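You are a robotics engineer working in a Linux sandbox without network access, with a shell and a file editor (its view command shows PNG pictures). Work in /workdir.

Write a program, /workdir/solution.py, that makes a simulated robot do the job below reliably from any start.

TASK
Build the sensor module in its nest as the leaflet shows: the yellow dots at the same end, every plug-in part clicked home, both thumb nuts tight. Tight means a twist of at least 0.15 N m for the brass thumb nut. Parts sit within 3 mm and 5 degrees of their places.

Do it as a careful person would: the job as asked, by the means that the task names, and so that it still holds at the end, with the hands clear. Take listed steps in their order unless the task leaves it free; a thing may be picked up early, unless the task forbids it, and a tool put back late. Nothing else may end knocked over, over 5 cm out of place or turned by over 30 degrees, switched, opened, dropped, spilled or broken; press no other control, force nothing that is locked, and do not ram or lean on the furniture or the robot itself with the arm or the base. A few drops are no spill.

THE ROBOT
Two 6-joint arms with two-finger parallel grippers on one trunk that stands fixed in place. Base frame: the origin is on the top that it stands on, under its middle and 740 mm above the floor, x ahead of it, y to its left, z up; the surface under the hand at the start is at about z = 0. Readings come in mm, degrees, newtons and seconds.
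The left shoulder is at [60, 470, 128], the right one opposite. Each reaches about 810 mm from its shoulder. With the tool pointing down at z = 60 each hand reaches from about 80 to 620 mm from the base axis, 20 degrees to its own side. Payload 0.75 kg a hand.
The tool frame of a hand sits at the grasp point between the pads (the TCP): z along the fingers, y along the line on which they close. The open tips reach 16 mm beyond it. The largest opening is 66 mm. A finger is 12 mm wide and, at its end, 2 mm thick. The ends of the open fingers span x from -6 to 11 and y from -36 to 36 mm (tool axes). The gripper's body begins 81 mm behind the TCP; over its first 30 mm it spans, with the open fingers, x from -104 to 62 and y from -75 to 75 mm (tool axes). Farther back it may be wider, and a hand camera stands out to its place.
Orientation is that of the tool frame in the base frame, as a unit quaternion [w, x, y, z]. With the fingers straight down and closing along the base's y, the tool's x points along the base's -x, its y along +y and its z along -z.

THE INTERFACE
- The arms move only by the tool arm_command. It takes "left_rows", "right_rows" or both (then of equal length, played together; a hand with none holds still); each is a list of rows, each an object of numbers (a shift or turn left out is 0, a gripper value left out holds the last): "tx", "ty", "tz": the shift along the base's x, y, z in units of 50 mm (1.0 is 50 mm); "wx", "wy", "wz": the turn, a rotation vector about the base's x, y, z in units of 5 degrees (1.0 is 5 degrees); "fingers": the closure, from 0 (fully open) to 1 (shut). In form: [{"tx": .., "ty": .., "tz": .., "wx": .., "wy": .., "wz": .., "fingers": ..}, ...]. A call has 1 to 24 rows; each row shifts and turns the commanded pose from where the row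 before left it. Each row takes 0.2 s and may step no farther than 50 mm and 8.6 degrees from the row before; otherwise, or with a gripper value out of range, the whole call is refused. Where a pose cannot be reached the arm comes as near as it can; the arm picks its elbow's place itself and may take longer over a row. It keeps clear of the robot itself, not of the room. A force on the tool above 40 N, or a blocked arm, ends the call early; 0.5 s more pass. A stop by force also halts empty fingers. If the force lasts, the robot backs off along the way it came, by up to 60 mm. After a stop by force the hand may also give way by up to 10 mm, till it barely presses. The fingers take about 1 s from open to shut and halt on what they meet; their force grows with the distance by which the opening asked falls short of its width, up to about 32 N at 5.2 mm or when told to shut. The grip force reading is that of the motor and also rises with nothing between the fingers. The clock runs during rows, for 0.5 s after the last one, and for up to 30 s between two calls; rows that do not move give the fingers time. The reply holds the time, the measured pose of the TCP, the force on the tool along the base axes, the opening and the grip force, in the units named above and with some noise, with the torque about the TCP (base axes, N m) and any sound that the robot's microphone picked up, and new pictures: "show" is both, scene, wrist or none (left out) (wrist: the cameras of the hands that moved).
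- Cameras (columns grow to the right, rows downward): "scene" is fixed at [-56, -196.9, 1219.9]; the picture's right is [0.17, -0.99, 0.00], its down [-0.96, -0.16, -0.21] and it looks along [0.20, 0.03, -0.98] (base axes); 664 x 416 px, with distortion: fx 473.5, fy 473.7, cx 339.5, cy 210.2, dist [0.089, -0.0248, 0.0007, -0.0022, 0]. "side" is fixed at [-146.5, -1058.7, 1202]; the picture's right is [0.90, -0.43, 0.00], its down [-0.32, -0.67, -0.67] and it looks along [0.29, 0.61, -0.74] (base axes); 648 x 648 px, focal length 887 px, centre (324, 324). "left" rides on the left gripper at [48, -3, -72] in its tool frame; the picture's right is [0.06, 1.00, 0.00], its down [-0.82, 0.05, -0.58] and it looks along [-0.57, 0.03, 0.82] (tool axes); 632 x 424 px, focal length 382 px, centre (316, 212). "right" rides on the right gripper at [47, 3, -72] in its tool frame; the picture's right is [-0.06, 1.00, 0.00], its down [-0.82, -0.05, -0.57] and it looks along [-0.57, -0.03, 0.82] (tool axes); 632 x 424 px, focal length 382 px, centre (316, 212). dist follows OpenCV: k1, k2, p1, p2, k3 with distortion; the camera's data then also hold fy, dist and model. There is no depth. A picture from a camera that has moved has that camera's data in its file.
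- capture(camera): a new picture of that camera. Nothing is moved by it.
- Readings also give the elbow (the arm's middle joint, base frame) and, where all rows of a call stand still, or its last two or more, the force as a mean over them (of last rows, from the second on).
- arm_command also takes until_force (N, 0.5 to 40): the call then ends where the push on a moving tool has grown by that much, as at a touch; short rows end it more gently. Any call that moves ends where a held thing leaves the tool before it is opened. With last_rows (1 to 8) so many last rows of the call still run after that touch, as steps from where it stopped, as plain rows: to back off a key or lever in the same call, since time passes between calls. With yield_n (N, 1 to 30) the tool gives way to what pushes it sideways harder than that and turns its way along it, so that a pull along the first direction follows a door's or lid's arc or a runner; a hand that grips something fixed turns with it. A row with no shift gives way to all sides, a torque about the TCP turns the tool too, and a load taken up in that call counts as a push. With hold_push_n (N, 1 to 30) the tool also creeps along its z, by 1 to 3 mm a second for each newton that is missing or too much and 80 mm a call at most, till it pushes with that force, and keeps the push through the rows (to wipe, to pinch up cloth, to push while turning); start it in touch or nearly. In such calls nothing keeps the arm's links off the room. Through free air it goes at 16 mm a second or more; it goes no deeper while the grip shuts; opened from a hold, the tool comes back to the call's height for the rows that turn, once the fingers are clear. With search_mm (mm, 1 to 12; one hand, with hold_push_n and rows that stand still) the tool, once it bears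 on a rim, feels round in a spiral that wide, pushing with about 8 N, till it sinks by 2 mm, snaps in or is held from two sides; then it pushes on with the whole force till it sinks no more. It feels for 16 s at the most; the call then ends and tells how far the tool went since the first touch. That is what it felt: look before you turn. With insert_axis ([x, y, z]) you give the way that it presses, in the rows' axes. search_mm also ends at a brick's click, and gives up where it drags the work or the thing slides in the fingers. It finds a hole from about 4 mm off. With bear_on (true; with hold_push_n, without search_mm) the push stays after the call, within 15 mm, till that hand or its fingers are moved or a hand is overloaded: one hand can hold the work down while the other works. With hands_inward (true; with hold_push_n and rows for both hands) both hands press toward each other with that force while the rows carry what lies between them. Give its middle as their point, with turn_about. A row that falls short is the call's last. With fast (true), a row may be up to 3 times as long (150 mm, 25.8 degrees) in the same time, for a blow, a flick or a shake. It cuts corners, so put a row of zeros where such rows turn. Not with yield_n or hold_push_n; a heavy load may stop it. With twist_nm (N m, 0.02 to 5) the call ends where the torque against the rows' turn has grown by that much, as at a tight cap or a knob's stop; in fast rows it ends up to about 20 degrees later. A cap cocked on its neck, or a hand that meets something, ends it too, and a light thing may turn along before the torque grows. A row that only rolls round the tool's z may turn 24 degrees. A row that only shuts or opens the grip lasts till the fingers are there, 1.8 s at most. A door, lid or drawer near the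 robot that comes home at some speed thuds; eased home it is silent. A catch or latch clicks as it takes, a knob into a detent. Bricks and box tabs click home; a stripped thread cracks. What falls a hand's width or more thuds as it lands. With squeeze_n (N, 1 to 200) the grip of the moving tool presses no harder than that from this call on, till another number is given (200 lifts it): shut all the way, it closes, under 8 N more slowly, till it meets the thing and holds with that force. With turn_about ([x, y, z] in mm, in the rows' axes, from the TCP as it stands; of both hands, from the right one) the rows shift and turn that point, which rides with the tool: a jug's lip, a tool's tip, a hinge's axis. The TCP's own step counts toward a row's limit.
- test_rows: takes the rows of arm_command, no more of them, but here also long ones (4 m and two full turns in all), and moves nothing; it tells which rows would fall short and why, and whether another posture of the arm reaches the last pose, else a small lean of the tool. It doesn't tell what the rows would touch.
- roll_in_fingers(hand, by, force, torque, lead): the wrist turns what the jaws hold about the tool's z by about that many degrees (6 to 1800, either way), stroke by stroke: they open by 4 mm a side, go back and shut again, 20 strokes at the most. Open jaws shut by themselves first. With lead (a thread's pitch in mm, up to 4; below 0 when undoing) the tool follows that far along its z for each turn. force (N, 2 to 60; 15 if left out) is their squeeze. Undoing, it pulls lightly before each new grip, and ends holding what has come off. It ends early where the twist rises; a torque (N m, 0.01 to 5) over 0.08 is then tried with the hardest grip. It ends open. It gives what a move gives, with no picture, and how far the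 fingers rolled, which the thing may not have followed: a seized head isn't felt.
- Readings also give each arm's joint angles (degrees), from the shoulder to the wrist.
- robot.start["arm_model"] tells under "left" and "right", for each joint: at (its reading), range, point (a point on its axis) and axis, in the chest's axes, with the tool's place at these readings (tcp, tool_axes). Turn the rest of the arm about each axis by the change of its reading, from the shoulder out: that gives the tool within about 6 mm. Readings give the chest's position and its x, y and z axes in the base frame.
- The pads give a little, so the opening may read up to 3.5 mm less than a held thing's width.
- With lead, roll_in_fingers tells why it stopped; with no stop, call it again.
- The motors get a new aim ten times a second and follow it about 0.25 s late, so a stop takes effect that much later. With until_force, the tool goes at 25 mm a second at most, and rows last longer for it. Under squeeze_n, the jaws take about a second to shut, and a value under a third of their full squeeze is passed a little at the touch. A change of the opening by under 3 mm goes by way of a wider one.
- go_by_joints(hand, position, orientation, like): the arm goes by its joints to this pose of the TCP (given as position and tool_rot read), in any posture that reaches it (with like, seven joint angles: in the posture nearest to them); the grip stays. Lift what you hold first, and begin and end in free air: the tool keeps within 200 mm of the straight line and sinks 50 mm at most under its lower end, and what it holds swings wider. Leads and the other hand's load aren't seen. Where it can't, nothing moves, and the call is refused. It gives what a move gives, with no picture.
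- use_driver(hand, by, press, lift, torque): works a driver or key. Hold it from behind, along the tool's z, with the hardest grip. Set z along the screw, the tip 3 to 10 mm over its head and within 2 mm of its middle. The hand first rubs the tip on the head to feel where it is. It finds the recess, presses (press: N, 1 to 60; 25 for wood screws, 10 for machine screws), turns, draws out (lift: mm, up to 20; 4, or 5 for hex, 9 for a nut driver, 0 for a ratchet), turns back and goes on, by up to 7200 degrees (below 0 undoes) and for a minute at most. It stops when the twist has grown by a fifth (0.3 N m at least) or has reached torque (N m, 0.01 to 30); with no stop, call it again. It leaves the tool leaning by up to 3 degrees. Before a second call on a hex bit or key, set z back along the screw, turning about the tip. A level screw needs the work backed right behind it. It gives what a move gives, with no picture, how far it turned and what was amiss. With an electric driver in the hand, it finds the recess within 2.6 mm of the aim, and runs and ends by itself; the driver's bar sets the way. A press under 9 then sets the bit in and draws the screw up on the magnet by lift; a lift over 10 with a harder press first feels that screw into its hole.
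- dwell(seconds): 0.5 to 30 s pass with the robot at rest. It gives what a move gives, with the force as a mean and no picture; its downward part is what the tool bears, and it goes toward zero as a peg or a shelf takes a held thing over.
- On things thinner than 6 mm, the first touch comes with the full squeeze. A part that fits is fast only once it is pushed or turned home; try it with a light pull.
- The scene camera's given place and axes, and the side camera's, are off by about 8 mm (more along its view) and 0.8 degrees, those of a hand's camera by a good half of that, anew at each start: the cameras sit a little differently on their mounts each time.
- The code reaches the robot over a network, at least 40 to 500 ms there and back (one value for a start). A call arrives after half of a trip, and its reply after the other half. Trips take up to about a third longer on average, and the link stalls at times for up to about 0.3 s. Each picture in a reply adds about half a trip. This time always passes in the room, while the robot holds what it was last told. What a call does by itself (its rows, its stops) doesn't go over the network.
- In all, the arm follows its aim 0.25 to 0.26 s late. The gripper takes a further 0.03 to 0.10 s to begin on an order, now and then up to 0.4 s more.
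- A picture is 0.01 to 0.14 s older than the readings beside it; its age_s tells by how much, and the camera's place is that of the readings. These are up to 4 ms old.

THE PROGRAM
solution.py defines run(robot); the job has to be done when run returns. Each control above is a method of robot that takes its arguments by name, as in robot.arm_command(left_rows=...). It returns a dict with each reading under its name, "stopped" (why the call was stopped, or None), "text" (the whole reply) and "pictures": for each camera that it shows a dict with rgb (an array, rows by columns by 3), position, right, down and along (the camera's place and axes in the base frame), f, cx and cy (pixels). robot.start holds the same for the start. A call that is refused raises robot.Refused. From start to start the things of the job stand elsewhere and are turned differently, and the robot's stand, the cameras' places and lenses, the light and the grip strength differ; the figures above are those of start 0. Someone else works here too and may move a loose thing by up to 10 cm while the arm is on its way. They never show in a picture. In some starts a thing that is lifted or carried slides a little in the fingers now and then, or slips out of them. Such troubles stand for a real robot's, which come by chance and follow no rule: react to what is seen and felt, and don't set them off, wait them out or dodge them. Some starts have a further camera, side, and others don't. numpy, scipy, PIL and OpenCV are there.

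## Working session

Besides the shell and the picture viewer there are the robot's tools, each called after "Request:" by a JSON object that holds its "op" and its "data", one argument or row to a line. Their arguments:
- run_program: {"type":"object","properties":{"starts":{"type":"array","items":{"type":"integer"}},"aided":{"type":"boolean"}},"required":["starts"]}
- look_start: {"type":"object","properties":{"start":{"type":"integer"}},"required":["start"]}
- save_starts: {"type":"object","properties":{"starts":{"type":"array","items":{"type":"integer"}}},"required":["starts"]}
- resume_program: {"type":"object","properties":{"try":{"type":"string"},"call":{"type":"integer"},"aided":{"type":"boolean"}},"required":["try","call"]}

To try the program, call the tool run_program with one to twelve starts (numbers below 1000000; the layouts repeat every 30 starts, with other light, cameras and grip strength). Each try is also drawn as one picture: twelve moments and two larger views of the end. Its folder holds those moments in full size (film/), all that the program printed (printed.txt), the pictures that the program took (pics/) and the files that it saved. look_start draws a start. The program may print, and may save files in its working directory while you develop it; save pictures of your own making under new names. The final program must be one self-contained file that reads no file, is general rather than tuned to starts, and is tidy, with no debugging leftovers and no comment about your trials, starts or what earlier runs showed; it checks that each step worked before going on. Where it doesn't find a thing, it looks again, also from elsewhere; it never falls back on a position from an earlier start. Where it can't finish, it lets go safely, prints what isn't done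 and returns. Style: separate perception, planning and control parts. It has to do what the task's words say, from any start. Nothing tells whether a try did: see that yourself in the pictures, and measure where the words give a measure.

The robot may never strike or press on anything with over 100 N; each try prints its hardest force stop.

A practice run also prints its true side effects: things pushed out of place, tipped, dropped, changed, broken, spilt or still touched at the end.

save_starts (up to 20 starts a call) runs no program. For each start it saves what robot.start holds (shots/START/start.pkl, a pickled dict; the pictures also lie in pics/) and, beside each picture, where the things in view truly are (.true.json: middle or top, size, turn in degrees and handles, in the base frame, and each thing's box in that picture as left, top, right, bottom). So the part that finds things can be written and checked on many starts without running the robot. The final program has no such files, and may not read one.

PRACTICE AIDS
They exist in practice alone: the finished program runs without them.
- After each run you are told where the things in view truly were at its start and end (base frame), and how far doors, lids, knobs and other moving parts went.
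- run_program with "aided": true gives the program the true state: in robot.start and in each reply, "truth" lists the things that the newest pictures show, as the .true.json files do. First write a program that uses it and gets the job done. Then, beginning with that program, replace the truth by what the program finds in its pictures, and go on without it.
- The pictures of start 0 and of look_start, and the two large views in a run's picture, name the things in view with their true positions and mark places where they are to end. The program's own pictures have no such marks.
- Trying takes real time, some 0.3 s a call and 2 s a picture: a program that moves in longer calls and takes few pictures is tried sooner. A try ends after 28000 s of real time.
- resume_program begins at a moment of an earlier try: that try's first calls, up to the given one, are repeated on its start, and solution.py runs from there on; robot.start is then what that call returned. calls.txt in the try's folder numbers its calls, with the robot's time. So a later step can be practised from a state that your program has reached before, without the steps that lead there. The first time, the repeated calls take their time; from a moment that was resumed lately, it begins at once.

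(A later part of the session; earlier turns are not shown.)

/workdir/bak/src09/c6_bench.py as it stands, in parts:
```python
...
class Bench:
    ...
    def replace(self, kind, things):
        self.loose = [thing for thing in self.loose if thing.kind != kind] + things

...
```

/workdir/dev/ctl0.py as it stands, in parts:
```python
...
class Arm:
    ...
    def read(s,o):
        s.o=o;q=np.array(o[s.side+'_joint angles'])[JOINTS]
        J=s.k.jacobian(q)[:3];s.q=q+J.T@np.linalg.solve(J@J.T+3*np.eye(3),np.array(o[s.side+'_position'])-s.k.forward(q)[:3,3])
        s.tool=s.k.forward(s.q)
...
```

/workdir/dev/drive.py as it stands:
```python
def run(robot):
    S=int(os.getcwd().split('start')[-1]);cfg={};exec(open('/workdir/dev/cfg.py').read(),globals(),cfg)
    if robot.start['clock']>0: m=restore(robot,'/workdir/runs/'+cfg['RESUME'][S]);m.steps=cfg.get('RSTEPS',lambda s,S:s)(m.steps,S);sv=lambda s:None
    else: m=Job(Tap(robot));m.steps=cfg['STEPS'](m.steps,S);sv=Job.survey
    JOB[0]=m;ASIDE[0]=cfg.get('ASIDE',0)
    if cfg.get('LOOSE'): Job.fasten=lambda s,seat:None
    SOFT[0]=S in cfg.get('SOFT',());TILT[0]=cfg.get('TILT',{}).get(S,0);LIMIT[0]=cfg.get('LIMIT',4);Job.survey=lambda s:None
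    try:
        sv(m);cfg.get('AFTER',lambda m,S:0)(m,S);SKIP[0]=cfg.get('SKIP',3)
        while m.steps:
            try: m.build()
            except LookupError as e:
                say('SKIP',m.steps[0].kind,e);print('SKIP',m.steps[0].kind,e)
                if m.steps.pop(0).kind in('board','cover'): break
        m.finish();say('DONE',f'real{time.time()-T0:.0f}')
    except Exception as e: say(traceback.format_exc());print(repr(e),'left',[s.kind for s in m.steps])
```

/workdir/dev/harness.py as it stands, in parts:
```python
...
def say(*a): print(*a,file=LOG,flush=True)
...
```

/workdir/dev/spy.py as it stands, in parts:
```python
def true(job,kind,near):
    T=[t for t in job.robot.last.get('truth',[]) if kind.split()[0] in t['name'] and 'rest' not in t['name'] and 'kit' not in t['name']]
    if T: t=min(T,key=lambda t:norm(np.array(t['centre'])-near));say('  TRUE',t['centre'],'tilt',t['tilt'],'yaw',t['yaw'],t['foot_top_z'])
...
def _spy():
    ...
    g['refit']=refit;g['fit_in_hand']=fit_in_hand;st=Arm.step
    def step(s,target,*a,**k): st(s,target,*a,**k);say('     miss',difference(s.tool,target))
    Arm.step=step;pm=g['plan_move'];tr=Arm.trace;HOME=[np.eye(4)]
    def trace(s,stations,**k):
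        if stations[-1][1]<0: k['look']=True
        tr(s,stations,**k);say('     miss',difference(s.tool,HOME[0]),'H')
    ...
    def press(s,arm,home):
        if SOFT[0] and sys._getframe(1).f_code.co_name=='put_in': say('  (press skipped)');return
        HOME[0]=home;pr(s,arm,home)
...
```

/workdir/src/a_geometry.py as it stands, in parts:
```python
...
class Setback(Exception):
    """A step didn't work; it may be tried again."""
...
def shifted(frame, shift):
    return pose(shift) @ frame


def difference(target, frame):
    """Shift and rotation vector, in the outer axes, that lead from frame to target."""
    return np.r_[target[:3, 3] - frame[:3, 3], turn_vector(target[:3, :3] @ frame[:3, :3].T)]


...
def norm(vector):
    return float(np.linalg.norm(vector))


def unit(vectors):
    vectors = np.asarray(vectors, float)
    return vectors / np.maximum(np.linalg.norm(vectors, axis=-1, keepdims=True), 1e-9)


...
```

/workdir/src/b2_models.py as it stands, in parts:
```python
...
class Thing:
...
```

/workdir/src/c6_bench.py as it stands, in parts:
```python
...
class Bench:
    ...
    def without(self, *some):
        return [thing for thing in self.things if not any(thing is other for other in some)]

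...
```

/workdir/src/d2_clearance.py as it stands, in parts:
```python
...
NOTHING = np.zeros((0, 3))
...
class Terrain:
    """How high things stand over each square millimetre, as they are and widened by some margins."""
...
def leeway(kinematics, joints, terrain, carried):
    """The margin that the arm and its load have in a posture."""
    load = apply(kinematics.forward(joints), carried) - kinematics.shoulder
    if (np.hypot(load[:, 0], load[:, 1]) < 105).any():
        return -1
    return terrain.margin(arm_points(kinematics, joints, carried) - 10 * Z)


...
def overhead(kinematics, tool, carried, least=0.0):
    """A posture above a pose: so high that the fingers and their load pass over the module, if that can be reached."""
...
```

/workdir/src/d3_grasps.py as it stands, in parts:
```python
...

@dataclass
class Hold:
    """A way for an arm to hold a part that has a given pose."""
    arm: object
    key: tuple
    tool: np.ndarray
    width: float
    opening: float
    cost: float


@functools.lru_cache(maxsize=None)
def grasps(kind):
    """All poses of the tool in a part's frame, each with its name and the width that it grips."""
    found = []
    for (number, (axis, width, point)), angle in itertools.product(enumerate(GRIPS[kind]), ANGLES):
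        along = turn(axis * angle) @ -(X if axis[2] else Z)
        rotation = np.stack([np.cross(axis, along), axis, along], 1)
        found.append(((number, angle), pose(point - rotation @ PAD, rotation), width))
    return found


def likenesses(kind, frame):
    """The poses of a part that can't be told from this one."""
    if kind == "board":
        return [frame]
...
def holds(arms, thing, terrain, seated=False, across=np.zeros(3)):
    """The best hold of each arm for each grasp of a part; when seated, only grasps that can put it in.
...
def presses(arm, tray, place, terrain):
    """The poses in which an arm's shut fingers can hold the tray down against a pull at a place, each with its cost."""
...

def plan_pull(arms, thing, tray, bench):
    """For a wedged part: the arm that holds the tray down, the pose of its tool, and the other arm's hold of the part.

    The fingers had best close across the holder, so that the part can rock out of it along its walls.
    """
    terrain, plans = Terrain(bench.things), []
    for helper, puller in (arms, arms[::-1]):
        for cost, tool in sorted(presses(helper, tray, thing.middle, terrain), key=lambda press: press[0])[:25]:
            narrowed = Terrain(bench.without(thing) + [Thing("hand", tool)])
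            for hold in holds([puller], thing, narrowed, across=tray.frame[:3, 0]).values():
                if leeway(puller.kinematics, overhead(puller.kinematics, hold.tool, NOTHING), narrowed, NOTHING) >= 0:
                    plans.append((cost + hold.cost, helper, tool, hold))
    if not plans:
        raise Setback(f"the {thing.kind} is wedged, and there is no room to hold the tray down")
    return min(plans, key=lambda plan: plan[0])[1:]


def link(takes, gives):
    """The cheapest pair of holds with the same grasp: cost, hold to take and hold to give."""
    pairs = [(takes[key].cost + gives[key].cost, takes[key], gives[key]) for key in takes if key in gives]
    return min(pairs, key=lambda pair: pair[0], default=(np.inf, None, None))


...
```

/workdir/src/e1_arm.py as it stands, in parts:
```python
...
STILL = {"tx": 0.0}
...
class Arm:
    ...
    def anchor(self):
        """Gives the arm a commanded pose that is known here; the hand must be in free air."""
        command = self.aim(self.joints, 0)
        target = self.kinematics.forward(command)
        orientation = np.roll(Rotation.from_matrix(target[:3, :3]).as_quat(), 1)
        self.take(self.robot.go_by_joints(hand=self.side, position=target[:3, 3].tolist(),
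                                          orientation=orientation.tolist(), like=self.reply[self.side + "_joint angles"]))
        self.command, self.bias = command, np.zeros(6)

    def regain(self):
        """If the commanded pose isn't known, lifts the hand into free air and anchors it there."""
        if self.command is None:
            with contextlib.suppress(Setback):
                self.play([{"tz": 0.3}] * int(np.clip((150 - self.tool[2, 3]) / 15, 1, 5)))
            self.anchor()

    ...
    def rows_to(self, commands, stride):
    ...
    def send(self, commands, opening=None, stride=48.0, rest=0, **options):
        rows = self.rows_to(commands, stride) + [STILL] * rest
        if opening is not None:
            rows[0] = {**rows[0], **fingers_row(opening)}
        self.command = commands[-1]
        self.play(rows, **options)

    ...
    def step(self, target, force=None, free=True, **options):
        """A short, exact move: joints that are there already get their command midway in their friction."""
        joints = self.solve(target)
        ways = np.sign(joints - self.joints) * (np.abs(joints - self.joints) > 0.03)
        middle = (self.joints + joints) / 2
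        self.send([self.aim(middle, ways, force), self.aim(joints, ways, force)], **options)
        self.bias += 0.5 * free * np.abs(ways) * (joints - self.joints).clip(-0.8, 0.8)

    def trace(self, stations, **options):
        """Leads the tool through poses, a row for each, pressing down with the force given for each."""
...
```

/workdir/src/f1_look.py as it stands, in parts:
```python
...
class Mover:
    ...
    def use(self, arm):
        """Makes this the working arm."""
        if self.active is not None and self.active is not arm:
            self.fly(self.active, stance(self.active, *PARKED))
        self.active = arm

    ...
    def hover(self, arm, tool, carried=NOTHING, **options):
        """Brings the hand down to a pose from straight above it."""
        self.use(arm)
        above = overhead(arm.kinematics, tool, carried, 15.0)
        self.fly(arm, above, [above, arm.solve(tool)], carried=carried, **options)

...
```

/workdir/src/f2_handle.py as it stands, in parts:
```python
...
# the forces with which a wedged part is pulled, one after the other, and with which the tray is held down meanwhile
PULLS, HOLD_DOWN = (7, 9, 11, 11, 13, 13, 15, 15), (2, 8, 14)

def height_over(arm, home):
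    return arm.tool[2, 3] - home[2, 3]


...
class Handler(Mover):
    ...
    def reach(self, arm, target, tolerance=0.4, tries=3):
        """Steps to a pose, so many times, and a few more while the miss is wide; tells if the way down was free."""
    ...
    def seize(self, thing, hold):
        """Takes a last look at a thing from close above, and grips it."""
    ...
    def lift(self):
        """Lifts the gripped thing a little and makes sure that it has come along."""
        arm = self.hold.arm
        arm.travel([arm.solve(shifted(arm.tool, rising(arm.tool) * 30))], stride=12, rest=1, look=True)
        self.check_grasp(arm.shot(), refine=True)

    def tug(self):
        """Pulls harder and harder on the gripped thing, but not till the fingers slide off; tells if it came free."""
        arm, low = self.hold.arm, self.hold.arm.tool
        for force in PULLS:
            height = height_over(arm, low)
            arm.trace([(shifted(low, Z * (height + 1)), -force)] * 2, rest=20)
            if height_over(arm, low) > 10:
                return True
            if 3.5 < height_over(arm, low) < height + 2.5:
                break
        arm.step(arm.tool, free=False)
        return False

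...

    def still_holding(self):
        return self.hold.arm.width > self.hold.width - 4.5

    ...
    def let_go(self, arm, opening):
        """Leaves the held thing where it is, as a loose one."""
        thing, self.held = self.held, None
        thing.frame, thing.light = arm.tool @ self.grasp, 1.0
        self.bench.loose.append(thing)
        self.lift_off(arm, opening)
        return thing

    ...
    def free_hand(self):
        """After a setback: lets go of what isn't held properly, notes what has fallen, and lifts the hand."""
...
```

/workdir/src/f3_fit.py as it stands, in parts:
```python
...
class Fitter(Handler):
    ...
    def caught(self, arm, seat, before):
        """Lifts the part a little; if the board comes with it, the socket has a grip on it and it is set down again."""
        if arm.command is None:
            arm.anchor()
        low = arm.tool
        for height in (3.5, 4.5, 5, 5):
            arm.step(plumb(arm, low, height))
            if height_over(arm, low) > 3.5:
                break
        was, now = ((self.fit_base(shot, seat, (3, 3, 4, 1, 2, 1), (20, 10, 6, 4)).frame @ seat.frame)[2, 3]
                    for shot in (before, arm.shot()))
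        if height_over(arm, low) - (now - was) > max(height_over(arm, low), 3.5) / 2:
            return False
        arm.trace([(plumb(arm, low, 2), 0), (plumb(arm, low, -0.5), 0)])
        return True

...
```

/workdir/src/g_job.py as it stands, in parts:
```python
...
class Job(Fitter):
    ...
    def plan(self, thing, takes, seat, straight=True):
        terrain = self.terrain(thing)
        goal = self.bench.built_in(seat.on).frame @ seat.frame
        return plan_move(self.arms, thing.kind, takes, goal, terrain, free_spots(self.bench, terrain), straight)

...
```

```bash
cd /workdir; for s in 272 152; do echo "== $s"; grep -v "miss\|follow\|TRUE \[2[34].\.0, 1[45]" runs/041_start$s/log.txt | sed -n '/=====/,$p' | cut -c1-150 | awk '/PULL/{p=$0;getline;print p,$0;next} /r22.* w 1[01]/{next} {print}' | head -$([ $s = 152 ] && echo 75 || echo 45); done
```

```text
== 272
===== spacer t69 cpu18 real103 rss305
#29 t79.2 arm_co l r7  [205.9 187.6 154.7] w 66.1 F [  6. -13.   4.]  
  fit inspect tray sup0.60 n550 [-1.3  1.4 -0.8 -0.1  0.2  0.3] v001_inspect_tray.jpg
  inspected spacer ('[236.7 207.9   8. ] tilt0.0 yaw-0.0', 0.09) was [237. 206.  15.] v002_inspect_spacer.jpg
  TRUE [239.0, 208.0, 16.0] tilt 1 yaw 0.0 [9.0, 23.0]
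#30 t87.1 arm_co l r11  [279.3 578.  298.5] w 66.1 F [ -1.  -1. -10.]  
#31 t92.7 arm_co r r24  [310.1 168.2 153.8] w 0.0 F [-2. -6.  1.]  
#32 t94.0 arm_co r r3  [310.8 168.1  37.2] w 0.0 F [2. 4. 6.]  
#33 t95.0 arm_co r r2  [310.6 168.5  27.1] w 0.0 F [-10. -18.   4.]  
#34 t96.1 arm_co r r2  [313.3 169.   28.2] w 0.0 F [ -9. -20.   4.]  
#35 t97.7 arm_co r r5  [313.2 168.2  25.8] w 0.0 F [ 9. 18. 17.]  
#36 t103.3 arm_co l r24  [301.1 278.3 152.9] w 25.9 F [ 10. -10.   5.]  
#37 t106.0 arm_co l r10  [230.8 210.5  52.5] w 25.9 F [ 0. -3.  7.]  
  fit refit spacer sup0.86 n60 [ 1.2 -1.3  0.4  0.  -0.1 -0. ] v003_refit_spacer.jpg
#38 t107.2 arm_co l r2  [232.9 209.4  46.6] w 25.9 F [ 1. -3.  8.]  
#39 t108.2 arm_co l r2  [232.3 210.3  33. ] w 25.9 F [ 2. -3.  7.]  
#40 t109.4 arm_co l r1  [231.9 210.2  32.2] w 10.6 F [-0.  2.  7.]  
  PULL -7 [231.3 210.7  32.5] [4.5, 6.7, 18.3]   TRUE [239.0, 207.0, 16.0] tilt 1 yaw 0.0 [9.0, 24.0]
  PULL -9 [231.2 210.5  33. ] [4.1, 6.1, 19.1]   TRUE [239.0, 207.0, 17.0] tilt 1 yaw 0.0 [10.0, 24.0]
  PULL -11 [231.8 209.9  33.9] [1.7, 3.3, 19.9]   TRUE [239.0, 207.0, 17.0] tilt 2 yaw 0.0 [10.0, 24.0]
  PULL -11 [231.8 210.   34.3] [2.6, 4.5, 19.3]   TRUE [239.0, 207.0, 18.0] tilt 2 yaw 0.0 [10.0, 25.0]
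  PULL -13 [231.9 209.9  35. ] [1.5, 2.0, 19.3]   TRUE [239.0, 207.0, 18.0] tilt 4 yaw 0.0 [11.0, 26.0]
  PULL -13 [233.3 209.3  36.9] [1.9, 1.5, 19.8]   TRUE [240.0, 206.0, 19.0] tilt 5 yaw 0.0 [11.0, 26.0]
#47 t141.3 arm_co l r2  [233.6 208.4  37.4] w 10.6 F [-0. -1.  3.]  
#48 t142.4 arm_co l r1  [233.9 208.   37.5] w 25.7 F [ 0. -3.  1.]  
#49 t143.8 arm_co l r4  [232.6 209.6  65. ] w 25.7 F [ -0.   1. -11.]  
#50 t146.2 arm_co l r8  [234.  207.5  52.3] w 25.7 F [ 1. -2.  8.]  
  fit refit spacer sup0.87 n71 [-0.7  0.2  0.4  0.1  0.   0.2] v004_refit_spacer.jpg
#51 t147.4 arm_co l r2  [233.3 207.7  47.2] w 25.7 F [ 2. -4.  8.]  
#52 t148.4 arm_co l r2  [232.9 208.4  46.1] w 25.7 F [ 3. -2.  7.]  
#53 t149.4 arm_co l r2  [232.4 208.4  32.7] w 25.7 F [ 1. -4.  7.]  
#54 t150.5 arm_co l r1  [232.3 208.9  31.6] w 11.0 F [-1.  0.  9.]  
#55 t153.8 arm_co l r22  [235.8 210.9  35.1] w 5.0 F [3. 6. 3.] stopped in row 13 (left hand): the force on the tool passed its limit at 40 N (the rea
#56 t154.9 arm_co l r1  [237.1 213.4  34.8] w 10.8 F [3. 8. 4.]  stops so far: 1, the hardest at 40 N
#57 t156.5 arm_co l r5  [231.8 226.9  78.6] w 10.1 F [  7.   6. -36.]  stops so far: 1, the hardest at 40 N
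#58 t157.4 go_by_ l r0  [233.4 228.   81.3] w 12.1 F [1. 1. 2.]  stops so far: 1, the hardest at 40 N
#59 t160.3 arm_co l r24  [280.1 281.4 140.6] w 12.8 F [ 2. -2.  6.] stopped in row 11 (left hand): the arm was blocked (hand on something outside); th
#60 t162.0 arm_co r r5  [346.9 165.1 123.5] w 0.0 F [-0.  0. -9.]  stops so far: 2, the hardest at 40 N
#61 t162.8 go_by_ r r0  [347.9 166.  126.5] w 0.0 F [ 0.  1. -1.]  stops so far: 2, the hardest at 40 N
#62 t168.4 arm_co r r24  [ 308.2 -557.9  297. ] w 0.0 F [13. -4.  7.]  stops so far: 2, the hardest at 40 N
#63 t169.3 arm_co r r1  [ 285.6 -573.1  299.3] w 0.0 F [12. -5.  6.]  stops so far: 2, the hardest at 40 N
SETBACK the left arm stopped: stopped in row 13 (left hand): the force on the tool passed its limit at 40 N (the readings are from after the stop); th
#64 t170.3 arm_co l r1  [277.1 280.3 136.5] w 20.2 F [-2.  4.  0.]  stops so far: 2, the hardest at 40 N
#65 t171.2 arm_co l r1  [273.8 280.9 143.7] w 20.5 F [ -5.   7. -12.]  stops so far: 2, the hardest at 40 N
#66 t172.0 go_by_ l r0  [273.8 280.3 144. ] w 20.5 F [ 6. -6.  2.]  stops so far: 2, the hardest at 40 N
== 152
===== spacer t73 cpu18 real96 rss305
#29 t84.5 arm_co l r7  [207.6 192.7 152.7] w 66.0 F [  5. -14.   4.]  
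  fit inspect tray sup0.65 n568 [-0.2 -1.1 -0.2 -0.2  0.1  0.1] v001_inspect_tray.jpg
  inspected spacer ('[237.5 205.2   8. ] tilt0.0 yaw-0.0', 0.09) was [237. 206.  15.] v002_inspect_spacer.jpg
  TRUE [239.0, 208.0, 16.0] tilt 1 yaw 0.0 [9.0, 23.0]
#30 t90.8 arm_co l r11  [278.9 578.2 296.3] w 66.0 F [ -1.  -1. -10.]  
#31 t96.5 arm_co r r24  [312.9 165.1 151.5] w 0.0 F [ -8. -18.  -4.]  
#32 t97.9 arm_co r r3  [316.6 166.1  36.2] w 0.0 F [2. 3. 5.]  
#33 t99.1 arm_co r r2  [315.4 165.8  27.2] w 0.0 F [2. 3. 6.]  
#34 t100.2 arm_co r r2  [314.8 166.5  27.3] w 0.0 F [ -8. -16.   3.]  
#35 t102.0 arm_co r r5  [313.5 165.3  25.8] w 0.0 F [ 2.  5. 15.]  
#36 t107.7 arm_co l r24  [293.4 266.7 149.1] w 26.0 F [ 8. -9.  4.]  
#37 t110.2 arm_co l r9  [231.4 209.7  53.3] w 26.0 F [ 1. -3.  7.]  
  fit refit spacer sup0.85 n62 [ 0.6 -0.2  0.4 -0.   0.1 -0. ] v003_refit_spacer.jpg
#38 t111.7 arm_co l r2  [231.9 209.2  46.9] w 26.0 F [ 0. -4.  8.]  
#39 t112.8 arm_co l r2  [231.7 209.8  32.1] w 26.0 F [ 0. -3.  8.]  
#40 t114.0 arm_co l r2  [231.5 208.5  31. ] w 26.0 F [-5.  6.  3.]  
#41 t115.3 arm_co l r1  [232.3 208.2  31.6] w 10.9 F [-5.  8.  3.]  
  PULL -7 [231.7 207.3  32.3] [2.1, 2.8, 17.8]   TRUE [239.0, 208.0, 17.0] tilt 1 yaw 0.0 [9.0, 24.0]
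  PULL -9 [231.9 207.2  33.1] [0.9, 3.0, 18.0]   TRUE [239.0, 207.0, 17.0] tilt 1 yaw 0.0 [10.0, 24.0]
  PULL -11 [232.1 206.9  33.6] [1.7, 2.3, 19.0]   TRUE [239.0, 207.0, 18.0] tilt 2 yaw 0.0 [11.0, 25.0]
  PULL -11 [232.3 206.7  33.6] [1.6, 2.0, 17.8]   TRUE [239.0, 207.0, 18.0] tilt 2 yaw 0.0 [11.0, 25.0]
  PULL -13 [232.9 206.3  34.7] [1.3, 0.4, 19.1]   TRUE [240.0, 206.0, 18.0] tilt 4 yaw 0.0 [11.0, 26.0]
#48 t147.5 arm_co l r5  [233.3 208.  101.1] w 0.0 F [0. 1. 6.] stopped in row 5 (left hand): the held thing left the tool; the commanded pose is now t
#49 t148.5 go_by_ l r0  [233.8 207.6 101. ] w 0.0 F [-1. -1.  0.]  stops so far: 1, the hardest at 40 N
#50 t154.2 arm_co l r24  [328.8 503.8 249.4] w 0.0 F [ -2.   0. -10.]  stops so far: 1, the hardest at 40 N
#51 t156.3 arm_co l r7  [278.8 577.3 299. ] w 0.0 F [  0.  -1. -10.]  stops so far: 1, the hardest at 40 N
#52 t158.1 arm_co r r5  [313.8 166.9  89.5] w 0.0 F [-0.  0. -9.]  stops so far: 1, the hardest at 40 N
#53 t159.1 go_by_ r r0  [313.7 167.1  90.2] w 0.0 F [ 6. 11.  2.]  stops so far: 1, the hardest at 40 N
#54 t164.8 arm_co r r24  [ 330.7 -537.2  293.3] w 0.0 F [14. -2.  7.]  stops so far: 1, the hardest at 40 N
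#55 t166.0 arm_co r r2  [ 287.8 -574.2  300. ] w 0.0 F [12. -5.  7.]  stops so far: 1, the hardest at 40 N
SETBACK the left arm stopped: stopped in row 12 (left hand): the force on the tool passed its limit at 40 N (the readings are from after the stop); th
#56 t167.5 arm_co l r1  [278.1 577.7 301.6] w 8.1 F [-3. -2. -3.]  stops so far: 1, the hardest at 40 N
#57 t169.3 arm_co l r5  [241.6 563.7 146.5] w 65.7 F [11.  6.  6.]  stops so far: 1, the hardest at 40 N
  fit inspect spacer sup0.00 n42 [-0.  0. -0.  0. -0. -0.] v004_inspect_spacer.jpg
  inspected spacer None was [277. 573.   7.] v005_inspect_spacer.jpg
  TRUE [162.0, 238.0, 7.0] tilt 0 yaw 44.0 [0.0, 14.0]
#58 t171.4 arm_co l r5  [190.  538.7 286.1] w 65.7 F [  0.   0. -10.]  stops so far: 1, the hardest at 40 N
#59 t174.8 arm_co l r12  [236.3 662.1 287.3] w 65.7 F [-6. -8. -9.]  stops so far: 1, the hardest at 40 N
#60 t179.1 arm_co l r15  [271.6 199.  154.8] w 65.7 F [ 2. -0.  6.]  stops so far: 1, the hardest at 40 N
  fit inspect tray sup0.70 n282 [-5.6  4.9 -0.  -0.  -0.  -1. ] v006_inspect_tray.jpg
  inspected spacer ('[229.5 211.6   8. ] tilt0.1 yaw-0.0', 0.09) was [234. 202.  14.] v007_inspect_spacer.jpg
  TRUE [232.0, 215.0, 18.0] tilt 4 yaw -1.0 [11.0, 26.0]
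#61 t188.6 arm_co l r24  [288.8 566.8 291.4] w 65.7 F [ -1.  -1. -10.]  stops so far: 1, the hardest at 40 N
#62 t189.5 arm_co l r1  [278.6 577.8 298.6] w 65.7 F [ -0.  -1. -10.]  stops so far: 1, the hardest at 40 N
#63 t195.2 arm_co r r24  [303.6 171.3 150.8] w 0.0 F [ -8. -18.  -4.]  stops so far: 1, the hardest at 40 N
#64 t196.6 arm_co r r3  [306.9 170.   36.5] w 0.0 F [2. 4. 5.]  stops so far: 1, the hardest at 40 N
#65 t197.8 arm_co r r2  [308.4 170.9  28. ] w 0.0 F [-3. -9.  4.]  stops so far: 1, the hardest at 40 N
#66 t198.9 arm_co r r2  [306.9 171.4  27. ] w 0.0 F [-2. -6.  4.]  stops so far: 1, the hardest at 40 N
#67 t200.7 arm_co r r5  [307.4 170.8  25.9] w 0.0 F [ 2.  5. 16.]  stops so far: 1, the hardest at 40 N
#68 t206.4 arm_co l r24  [285.2 270.5 146.6] w 19.4 F [ 9. -9.  4.]  stops so far: 1, the hardest at 40 N
#69 t209.0 arm_co l r9  [223.2 215.1  52.4] w 19.4 F [ 0. -3.  8.]  stops so far: 1, the hardest at 40 N
  fit refit spacer sup0.76 n62 [ 1.5 -0.9  0.6  0.1  0.  -0. ] v008_refit_spacer.jpg
#70 t210.4 arm_co l r2  [224.8 213.2  47.2] w 19.4 F [-1. -0.  6.]  stops so far: 1, the hardest at 40 N
#71 t211.5 arm_co l r2  [225.  214.2  46. ] w 19.4 F [-4.  6.  1.]  stops so far: 1, the hardest at 40 N
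#72 t212.7 arm_co l r2  [225.  215.3  32.3] w 19.4 F [ 0. -4.  8.]  stops so far: 1, the hardest at 40 N
#73 t213.9 arm_co l r1  [224.9 215.1  31.7] w 11.1 F [-2. -3.  8.]  stops so far: 1, the hardest at 40 N
  PULL -7 [225.1 213.6  34.1] [1.5, 3.3, 18.1]   TRUE [232.0, 214.0, 16.0] tilt 1 yaw -1.0 [9.0, 23.0]
  TRUE [177.0, 220.0, 4.0] tilt 90 yaw 71.0 [0.0, 7.0]
  PULL -9 [225.4 213.2  34.8] [0.9, 2.5, 17.8]   TRUE [232.0, 214.0, 17.0] tilt 1 yaw -1.0 [10.0, 24.0]
  TRUE [177.0, 220.0, 4.0] tilt 90 yaw 71.0 [0.0, 7.0]
  PULL -11 [225.4 213.2  35. ] [0.6, 3.0, 17.7]   TRUE [232.0, 214.0, 17.0] tilt 2 yaw -1.0 [10.0, 24.0]
  TRUE [177.0, 220.0, 4.0] tilt 90 yaw 71.0 [0.0, 7.0]
  PULL -11 [225.7 213.4  35.7] [1.1, 3.3, 18.6]   TRUE [232.0, 214.0, 18.0] tilt 2 yaw -1.0 [10.0, 25.0]
  TRUE [177.0, 220.0, 4.0] tilt 90 yaw 71.0 [0.0, 7.0]
#78 t236.4 arm_co l r2  [226.3 214.2  35.4] w 10.9 F [-3.  2.  0.]  stops so far: 1, the hardest at 40 N
#79 t237.6 arm_co l r1  [227.3 214.3  35.8] w 18.9 F [ 2. -3.  1.]  stops so far: 1, the hardest at 40 N
#80 t239.2 arm_co l r4  [228.  215.2  62.2] w 18.9 F [  2.   2. -11.]  stops so far: 1, the hardest at 40 N
#81 t241.7 arm_co l r8  [227.8 212.7  53.4] w 18.9 F [ 2. -3.  7.]  stops so far: 1, the hardest at 40 N
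  fit refit spacer sup0.89 n64 [-0.9  0.2  0.2 -0.1  0.1 -0.1] v009_refit_spacer.jpg
#82 t243.1 arm_co l r2  [225.8 212.8  47.2] w 18.9 F [ 2. -2.  8.]  stops so far: 1, the hardest at 40 N
#83 t244.3 arm_co l r2  [225.9 214.3  44.8] w 18.9 F [-2. -0.  4.]  stops so far: 1, the hardest at 40 N
#84 t245.5 arm_co l r2  [225.6 214.1  32.2] w 18.9 F [ 2. -2.  8.]  stops so far: 1, the hardest at 40 N
#85 t246.8 arm_co l r1  [225.5 214.2  31.4] w 11.1 F [ 2. -4. 12.]  stops so far: 1, the hardest at 40 N
  PULL -7 [225.2 213.4  32.1] [-0.4, -2.2, 19.2]   TRUE [232.0, 213.0, 18.0] tilt 3 yaw -1.0 [11.0, 26.0]
```

View /workdir/runs/041_start272/film.png

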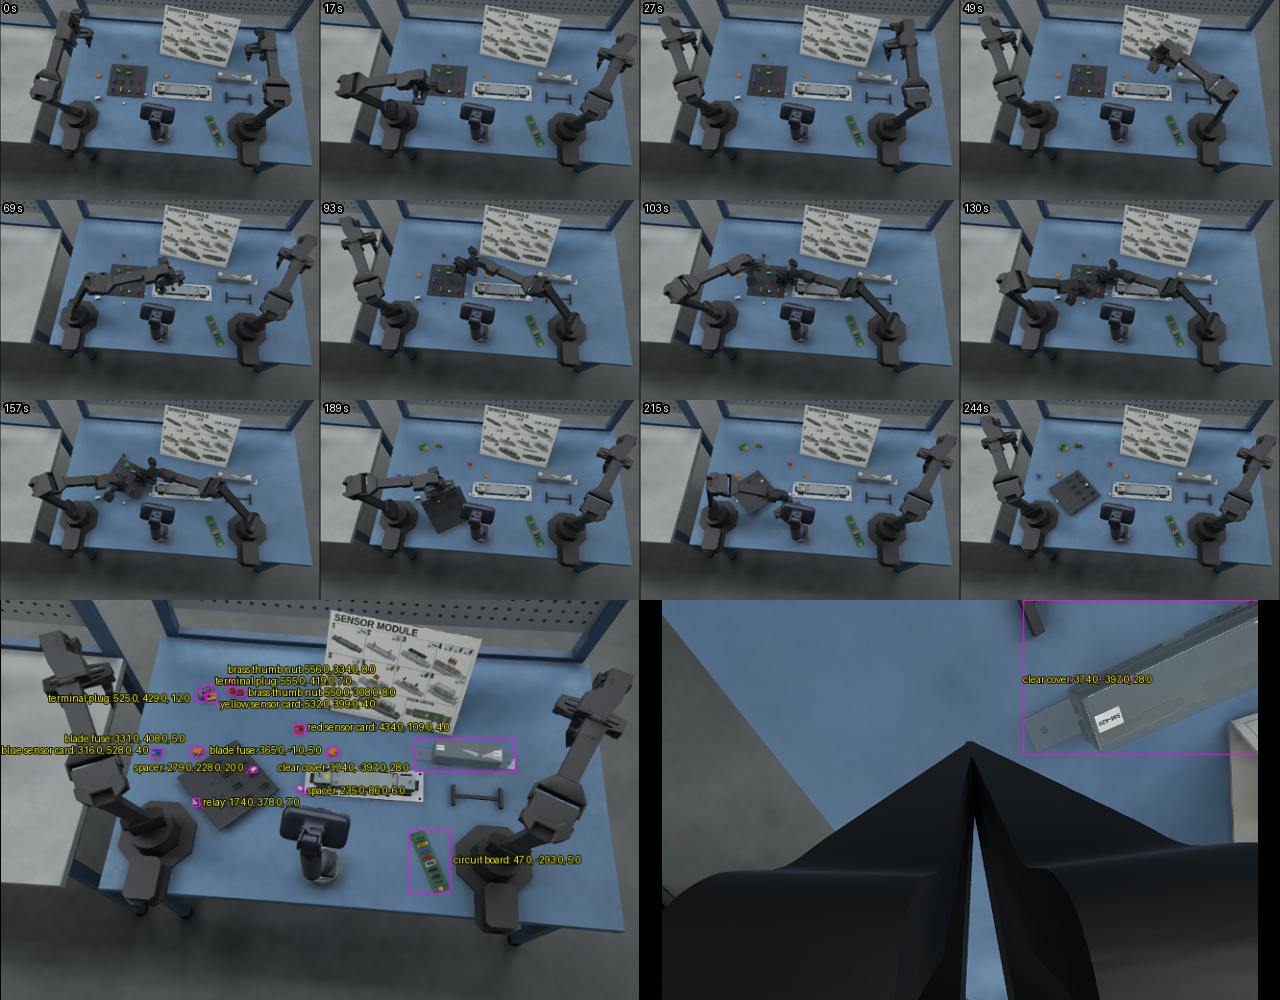

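```bash
cd /workdir; python3 - <<'P'
def sub(f,a,b,n=1):
    s=open(f).read(); assert s.count(a)==n,(f,a,s.count(a)); open(f,'w').write(s.replace(a,b))
sub('src/e1_arm.py','''        rows = self.rows_to(commands, stride) + [STILL] * rest
''','''        if self.command is None:
            self.anchor()
        rows = self.rows_to(commands, stride) + [STILL] * rest
''')
sub('src/e1_arm.py','''        """Gives the arm a commanded pose that is known here; the hand must be in free air."""''','''        """Gives the arm a commanded pose that is known here, at the place where it is."""''')
sub('src/f3_fit.py','''        if arm.command is None:
            arm.anchor()
        low = arm.tool
''','''        low = arm.tool
''')
s=open('src/f2_handle.py').read()
a=s.index('    def tug(self):'); b=s.index('    def still_holding')
s=s[:a]+'''    def tug(self, way):
        """Pulls harder and harder on the gripped thing, but not till the fingers slide off; tells if it came free."""
        arm, low = self.hold.arm, self.hold.arm.tool
        with contextlib.suppress(Setback):
            for force in PULLS:
                height = height_over(arm, low)
                arm.step(shifted(low, way * ((arm.tool - low)[:3, 3] @ way + 1)), way * force, free=False, rest=15)
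                if height_over(arm, low) > 10:
                    return self.still_holding()
                if 3.5 < height_over(arm, low) < height + 2.5:
                    break
            arm.step(arm.tool, free=False)
        return False

    def work_loose(self, thing, pull):
        """Draws a wedged part up bit by bit, with a new and deeper grip each time, and lifts it."""
        hold, floor = pull.hold, thing.frame[2, 3]
        for _ in range(7):
            pull.helper.trace([(shifted(pull.press, -Z * 0.5), force) for force in HOLD_DOWN], rest=2)
            if abs(height_over(pull.helper, pull.press)) > 4:
                raise Setback("the fingers don't rest on the tray")
            self.seize(thing, hold)
            grip, frame = self.hold.tool, shifted(thing.frame, Z * (floor + 3 - thing.frame[2, 3]))
            if self.tug(pull.way):
                return self.lift()
            self.let_go(hold.arm, hold.opening).frame = frame
            hold = replace(hold, tool=shifted(hold.tool, (grip - hold.tool)[:3, 3] * [1, 1, 0]))
        raise Setback(f"the {thing.kind} doesn't come loose")

    def pull_out(self, thing, tray):
        """Takes a part that is wedged in the tray, while the other hand holds the tray down."""
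        pull = plan_pull(self.arms, thing, tray, self.bench)
        self.hover(pull.helper, shifted(pull.press, Z * 12), opening=0.0)
        self.reach(pull.helper, shifted(pull.press, Z * 4), 0.8, 2)
        self.bench.fixtures.append(Thing("hand", pull.press))
        self.active = pull.hold.arm
        try:
            self.work_loose(thing, pull)
        finally:
            with contextlib.suppress(Setback):
                self.free_hand()
                self.use(pull.helper)
            self.bench.fixtures.pop()
            self.active = pull.helper
            self.use(pull.hold.arm)

'''+s[b:]
open('src/f2_handle.py','w').write(s)
sub('src/f2_handle.py','(7, 9, 11, 11, 13, 13, 15, 15)','(7, 9, 11, 13, 13, 15, 15, 17)')
s=open('src/d3_grasps.py').read()
a=s.index('def plan_pull'); b=s.index('def link(')
s=s[:a]+'''@dataclass
class Pull:
    """How a wedged part is freed: the arm that holds the tray down, its tool's pose, the hold and the way to pull."""
    helper: object
    press: np.ndarray
    hold: Hold
    way: np.ndarray


def plan_pull(arms, thing, tray, bench):
    """The fingers close across the holder and pull aslant, so that the part rocks out along the holder's walls."""
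    terrain, along, plans = Terrain(bench.things), tray.frame[:3, 0], []
    for helper, puller in (arms, arms[::-1]):
        for cost, tool in sorted(presses(helper, tray, thing.middle, terrain), key=lambda press: press[0])[:25]:
            narrowed = Terrain(bench.without(thing) + [Thing("hand", tool)])
            for hold in holds([puller], thing, narrowed, across=along).values():
                if leeway(puller.kinematics, overhead(puller.kinematics, hold.tool, NOTHING), narrowed, NOTHING) >= 0:
                    way = unit(Z + 0.6 * along * np.sign(along @ (thing.middle - tool[:3, 3])))
                    plans.append((cost + hold.cost, Pull(helper, tool, hold, way)))
    if not plans:
        raise Setback(f"the {thing.kind} is wedged, and there is no room to hold the tray down")
    return min(plans, key=lambda plan: plan[0])[1]


'''+s[b:]
open('src/d3_grasps.py','w').write(s)
sub('dev/spy.py','''    def step(s,target,*a,**k): st(s,target,*a,**k);say('     miss',difference(s.tool,target))''','''    def step(s,target,*a,**k):
        if a: k['look']=True
        st(s,target,*a,**k);say('     miss',difference(s.tool,target))
        if a: say('  PULL',round(norm(a[0])),s.tool[:3,3].round(1),s.width,JOB[0].robot.last['left_contact_force'],JOB[0].robot.last['right_contact_force']);true(JOB[0],'spacer',s.tool[:3,3])''')
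P
./mk.sh dev/harness.py dev/spy.py dev/drive.py
```

```text
(no output)
```

Request:
{"op": "run_program", "data": {
  "starts": [152,242,272,302,32],
  "aided": true
}}

```text
start 152: the program ran to its end; ended at 283 s after 109 calls; force stops 0; side effects: none; picture: runs/042_start152/film.png
truly, at the start (base frame, mm): circuit board middle [47.0, -293.0, 5.0], turned 24.0 degrees; clear cover middle [374.0, -397.0, 28.0], turned -93.0 degrees; spacer middle [71.0, 68.0, 7.0], turned 140.0 degrees; spacer middle [239.0, 208.0, 16.0], turned 0.0 degrees; spacer middle [231.0, 113.0, 6.0], turned 3.0 degrees; spacer middle [166.0, 231.0, 7.0], turned 40.0 degrees; terminal plug middle [367.0, 289.0, 20.0], turned 148.0 degrees; blade fuse middle [331.0, 408.0, 5.0], turned -10.0 degrees; blade fuse middle [365.0, -1.0, 5.0], turned 73.0 degrees; relay middle [181.0, 383.0, 16.0], turned 19.0 degrees; red sensor card middle [240.0, 155.0, 25.0], turned -90.0 degrees; blue sensor card middle [300.0, 305.0, 25.0], turned -90.0 degrees; yellow sensor card middle [240.0, 255.0, 25.0], turned -90.0 degrees; terminal plug middle [355.0, 224.0, 20.0], turned -169.0 degrees; brass thumb nut middle [482.0, 275.0, 8.0], turned 168.0 degrees; brass thumb nut middle [394.0, 234.0, 16.0], turned 113.0 degrees
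truly, at the end (base frame, mm): circuit board middle [47.0, -293.0, 5.0], turned 24.0 degrees; clear cover middle [374.0, -397.0, 28.0], turned -93.0 degrees; spacer middle [71.0, 68.0, 7.0], turned 140.0 degrees; spacer middle [255.0, -16.0, 35.0], turned 12.0 degrees; spacer middle [230.0, 107.0, 6.0], turned 2.0 degrees; spacer middle [166.0, 231.0, 7.0], turned 40.0 degrees; terminal plug middle [357.0, 289.0, 20.0], turned 151.0 degrees; blade fuse middle [331.0, 408.0, 5.0], turned -10.0 degrees; blade fuse middle [365.0, -1.0, 5.0], turned 73.0 degrees; relay middle [181.0, 383.0, 16.0], turned 19.0 degrees; red sensor card middle [233.0, 152.0, 25.0], turned -89.0 degrees; blue sensor card middle [290.0, 303.0, 25.0], turned -89.0 degrees; yellow sensor card middle [231.0, 255.0, 24.0], turned -89.0 degrees; terminal plug middle [346.0, 224.0, 20.0], turned -168.0 degrees; brass thumb nut middle [482.0, 275.0, 8.0], turned 168.0 degrees; brass thumb nut middle [385.0, 234.0, 16.0], turned 114.0 degrees
spacer: the spacer isn't where it was seen

start 242: the program ran to its end; ended at 329 s after 119 calls; force stops 0; side effects: none; picture: runs/042_start242/film.png
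truly, at the start (base frame, mm): circuit board middle [47.0, -293.0, 5.0], turned 24.0 degrees; clear cover middle [374.0, -397.0, 28.0], turned -93.0 degrees; spacer middle [71.0, 68.0, 7.0], turned 140.0 degrees; spacer middle [239.0, 208.0, 16.0], turned 0.0 degrees; spacer middle [231.0, 113.0, 6.0], turned 3.0 degrees; spacer middle [166.0, 231.0, 7.0], turned 40.0 degrees; terminal plug middle [367.0, 289.0, 20.0], turned 148.0 degrees; blade fuse middle [331.0, 408.0, 5.0], turned -10.0 degrees; blade fuse middle [365.0, -1.0, 5.0], turned 73.0 degrees; relay middle [181.0, 383.0, 16.0], turned 19.0 degrees; red sensor card middle [240.0, 155.0, 25.0], turned -90.0 degrees; blue sensor card middle [300.0, 305.0, 25.0], turned -90.0 degrees; yellow sensor card middle [240.0, 255.0, 25.0], turned -90.0 degrees; terminal plug middle [355.0, 224.0, 20.0], turned -169.0 degrees; brass thumb nut middle [482.0, 275.0, 8.0], turned 168.0 degrees; brass thumb nut middle [394.0, 234.0, 16.0], turned 113.0 degrees
truly, at the end (base frame, mm): circuit board middle [47.0, -293.0, 5.0], turned 24.0 degrees; clear cover middle [374.0, -397.0, 28.0], turned -93.0 degrees; spacer middle [71.0, 68.0, 7.0], turned 140.0 degrees; spacer middle [255.0, -17.0, 35.0], turned -16.0 degrees; spacer middle [230.0, 105.0, 6.0], turned 3.0 degrees; spacer middle [166.0, 231.0, 7.0], turned 40.0 degrees; terminal plug middle [356.0, 291.0, 20.0], turned 152.0 degrees; blade fuse middle [331.0, 408.0, 5.0], turned -10.0 degrees; blade fuse middle [365.0, -1.0, 5.0], turned 73.0 degrees; relay middle [181.0, 383.0, 16.0], turned 19.0 degrees; red sensor card middle [233.0, 148.0, 25.0], turned -87.0 degrees; blue sensor card middle [286.0, 301.0, 25.0], turned -87.0 degrees; yellow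 sensor card middle [228.0, 248.0, 25.0], turned -87.0 degrees; terminal plug middle [345.0, 226.0, 20.0], turned -167.0 degrees; brass thumb nut middle [482.0, 275.0, 8.0], turned 168.0 degrees; brass thumb nut middle [384.0, 235.0, 16.0], turned 114.0 degrees
spacer: the spacer isn't where it was seen
spacer: the fingers closed to 0 mm on the spacer

start 272: the program ran to its end; ended at 289 s after 107 calls; force stops 0; side effects: none; picture: runs/042_start272/film.png
truly, at the start (base frame, mm): circuit board middle [47.0, -293.0, 5.0], turned 24.0 degrees; clear cover middle [374.0, -397.0, 28.0], turned -93.0 degrees; spacer middle [71.0, 68.0, 7.0], turned 140.0 degrees; spacer middle [239.0, 208.0, 16.0], turned 0.0 degrees; spacer middle [231.0, 113.0, 6.0], turned 3.0 degrees; spacer middle [166.0, 231.0, 7.0], turned 40.0 degrees; terminal plug middle [367.0, 289.0, 20.0], turned 148.0 degrees; blade fuse middle [331.0, 408.0, 5.0], turned -10.0 degrees; blade fuse middle [365.0, -1.0, 5.0], turned 73.0 degrees; relay middle [181.0, 383.0, 16.0], turned 19.0 degrees; red sensor card middle [240.0, 155.0, 25.0], turned -90.0 degrees; blue sensor card middle [300.0, 305.0, 25.0], turned -90.0 degrees; yellow sensor card middle [240.0, 255.0, 25.0], turned -90.0 degrees; terminal plug middle [355.0, 224.0, 20.0], turned -169.0 degrees; brass thumb nut middle [482.0, 275.0, 8.0], turned 168.0 degrees; brass thumb nut middle [394.0, 234.0, 16.0], turned 113.0 degrees
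truly, at the end (base frame, mm): circuit board middle [47.0, -293.0, 5.0], turned 24.0 degrees; clear cover middle [374.0, -397.0, 28.0], turned -93.0 degrees; spacer middle [71.0, 68.0, 7.0], turned 140.0 degrees; spacer middle [255.0, -17.0, 35.0], turned -129.0 degrees; spacer middle [230.0, 105.0, 6.0], turned 2.0 degrees; spacer middle [166.0, 231.0, 7.0], turned 40.0 degrees; terminal plug middle [355.0, 286.0, 20.0], turned 151.0 degrees; blade fuse middle [331.0, 408.0, 5.0], turned -10.0 degrees; blade fuse middle [365.0, -1.0, 5.0], turned 73.0 degrees; relay middle [181.0, 383.0, 16.0], turned 19.0 degrees; red sensor card middle [233.0, 147.0, 25.0], turned -87.0 degrees; blue sensor card middle [287.0, 299.0, 25.0], turned -88.0 degrees; yellow sensor card middle [230.0, 247.0, 25.0], turned -88.0 degrees; terminal plug middle [345.0, 220.0, 20.0], turned -166.0 degrees; brass thumb nut middle [482.0, 275.0, 8.0], turned 168.0 degrees; brass thumb nut middle [383.0, 232.0, 16.0], turned 115.0 degrees
spacer: the spacer isn't where it was seen
spacer: the spacer isn't where it was seen

start 302: the program ran to its end; ended at 210 s after 87 calls; force stops 2, the hardest at 40 N; side effects: none; picture: runs/042_start302/film.png
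truly, at the start (base frame, mm): circuit board middle [47.0, -293.0, 5.0], turned 24.0 degrees; clear cover middle [374.0, -397.0, 28.0], turned -93.0 degrees; spacer middle [71.0, 68.0, 7.0], turned 140.0 degrees; spacer middle [239.0, 208.0, 16.0], turned 0.0 degrees; spacer middle [231.0, 113.0, 6.0], turned 3.0 degrees; spacer middle [166.0, 231.0, 7.0], turned 40.0 degrees; terminal plug middle [367.0, 289.0, 20.0], turned 148.0 degrees; blade fuse middle [331.0, 408.0, 5.0], turned -10.0 degrees; blade fuse middle [365.0, -1.0, 5.0], turned 73.0 degrees; relay middle [181.0, 383.0, 16.0], turned 19.0 degrees; red sensor card middle [240.0, 155.0, 25.0], turned -90.0 degrees; blue sensor card middle [300.0, 305.0, 25.0], turned -90.0 degrees; yellow sensor card middle [240.0, 255.0, 25.0], turned -90.0 degrees; terminal plug middle [355.0, 224.0, 20.0], turned -169.0 degrees; brass thumb nut middle [482.0, 275.0, 8.0], turned 168.0 degrees; brass thumb nut middle [394.0, 234.0, 16.0], turned 113.0 degrees
truly, at the end (base frame, mm): circuit board middle [47.0, -293.0, 5.0], turned 24.0 degrees; clear cover middle [374.0, -397.0, 28.0], turned -93.0 degrees; spacer middle [71.0, 68.0, 7.0], turned 140.0 degrees; spacer middle [243.0, 194.0, 18.0], turned -66.0 degrees; spacer middle [232.0, 97.0, 6.0], turned 4.0 degrees; spacer middle [166.0, 231.0, 7.0], turned 40.0 degrees; terminal plug middle [358.0, 281.0, 20.0], turned 154.0 degrees; blade fuse middle [331.0, 408.0, 5.0], turned -10.0 degrees; blade fuse middle [365.0, -1.0, 5.0], turned 73.0 degrees; relay middle [181.0, 383.0, 16.0], turned 19.0 degrees; red sensor card middle [242.0, 140.0, 25.0], turned -87.0 degrees; blue sensor card middle [294.0, 291.0, 24.0], turned -87.0 degrees; yellow sensor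 card middle [237.0, 241.0, 25.0], turned -87.0 degrees; terminal plug middle [352.0, 217.0, 20.0], turned -165.0 degrees; brass thumb nut middle [482.0, 275.0, 8.0], turned 168.0 degrees; brass thumb nut middle [390.0, 229.0, 16.0], turned 117.0 degrees
spacer: the left arm stopped: stopped in row 1 (left hand): the force on the tool passed its limit at 40 N (the readings are from after the stop); the commanded pose is now the measured one
spacer: the spacer is wedged, and there is no room to hold the tray down
spacer: the spacer is wedged, and there is no room to hold the tray down
spacer: the spacer is wedged, and there is no room to hold the tray down
spacer: the spacer is wedged, and there is no room to hold the tray down
spacer: the spacer is wedged, and there is no room to hold the tray down
spacer: the spacer is wedged, and there is no room to hold the tray down
spacer: the spacer is wedged, and there is no room to hold the tray down
SKIP spacer skip

start 32: the program ran to its end; ended at 369 s after 133 calls; force stops 0; side effects: none; picture: runs/042_start32/film.png
truly, at the start (base frame, mm): circuit board middle [47.0, -293.0, 5.0], turned 24.0 degrees; clear cover middle [374.0, -397.0, 28.0], turned -93.0 degrees; spacer middle [71.0, 68.0, 7.0], turned 140.0 degrees; spacer middle [239.0, 208.0, 16.0], turned 0.0 degrees; spacer middle [231.0, 113.0, 6.0], turned 3.0 degrees; spacer middle [166.0, 231.0, 7.0], turned 40.0 degrees; terminal plug middle [367.0, 289.0, 20.0], turned 148.0 degrees; blade fuse middle [331.0, 408.0, 5.0], turned -10.0 degrees; blade fuse middle [365.0, -1.0, 5.0], turned 73.0 degrees; relay middle [181.0, 383.0, 16.0], turned 19.0 degrees; red sensor card middle [240.0, 155.0, 25.0], turned -90.0 degrees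; blue sensor card middle [300.0, 305.0, 25.0], turned -90.0 degrees; yellow sensor card middle [240.0, 255.0, 25.0], turned -90.0 degrees; terminal plug middle [355.0, 224.0, 20.0], turned -169.0 degrees; brass thumb nut middle [482.0, 275.0, 8.0], turned 168.0 degrees; brass thumb nut middle [394.0, 234.0, 16.0], turned 113.0 degrees
truly, at the end (base frame, mm): circuit board middle [47.0, -293.0, 5.0], turned 24.0 degrees; clear cover middle [374.0, -397.0, 28.0], turned -93.0 degrees; spacer middle [71.0, 68.0, 7.0], turned 140.0 degrees; spacer middle [256.0, -16.0, 35.0], turned 141.0 degrees; spacer middle [232.0, 99.0, 6.0], turned 5.0 degrees; spacer middle [166.0, 231.0, 7.0], turned 40.0 degrees; terminal plug middle [348.0, 296.0, 20.0], turned 152.0 degrees; blade fuse middle [331.0, 408.0, 5.0], turned -10.0 degrees; blade fuse middle [365.0, -1.0, 5.0], turned 73.0 degrees; relay middle [181.0, 383.0, 16.0], turned 19.0 degrees; red sensor card middle [227.0, 148.0, 25.0], turned -85.0 degrees; blue sensor card middle [275.0, 302.0, 25.0], turned -85.0 degrees; yellow sensor card middle [219.0, 248.0, 25.0], turned -85.0 degrees; terminal plug middle [337.0, 229.0, 20.0], turned -165.0 degrees; brass thumb nut middle [482.0, 275.0, 8.0], turned 168.0 degrees; brass thumb nut middle [377.0, 241.0, 16.0], turned 115.0 degrees
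spacer: the spacer isn't where it was seen
spacer: the fingers closed to 0 mm on the spacer
```

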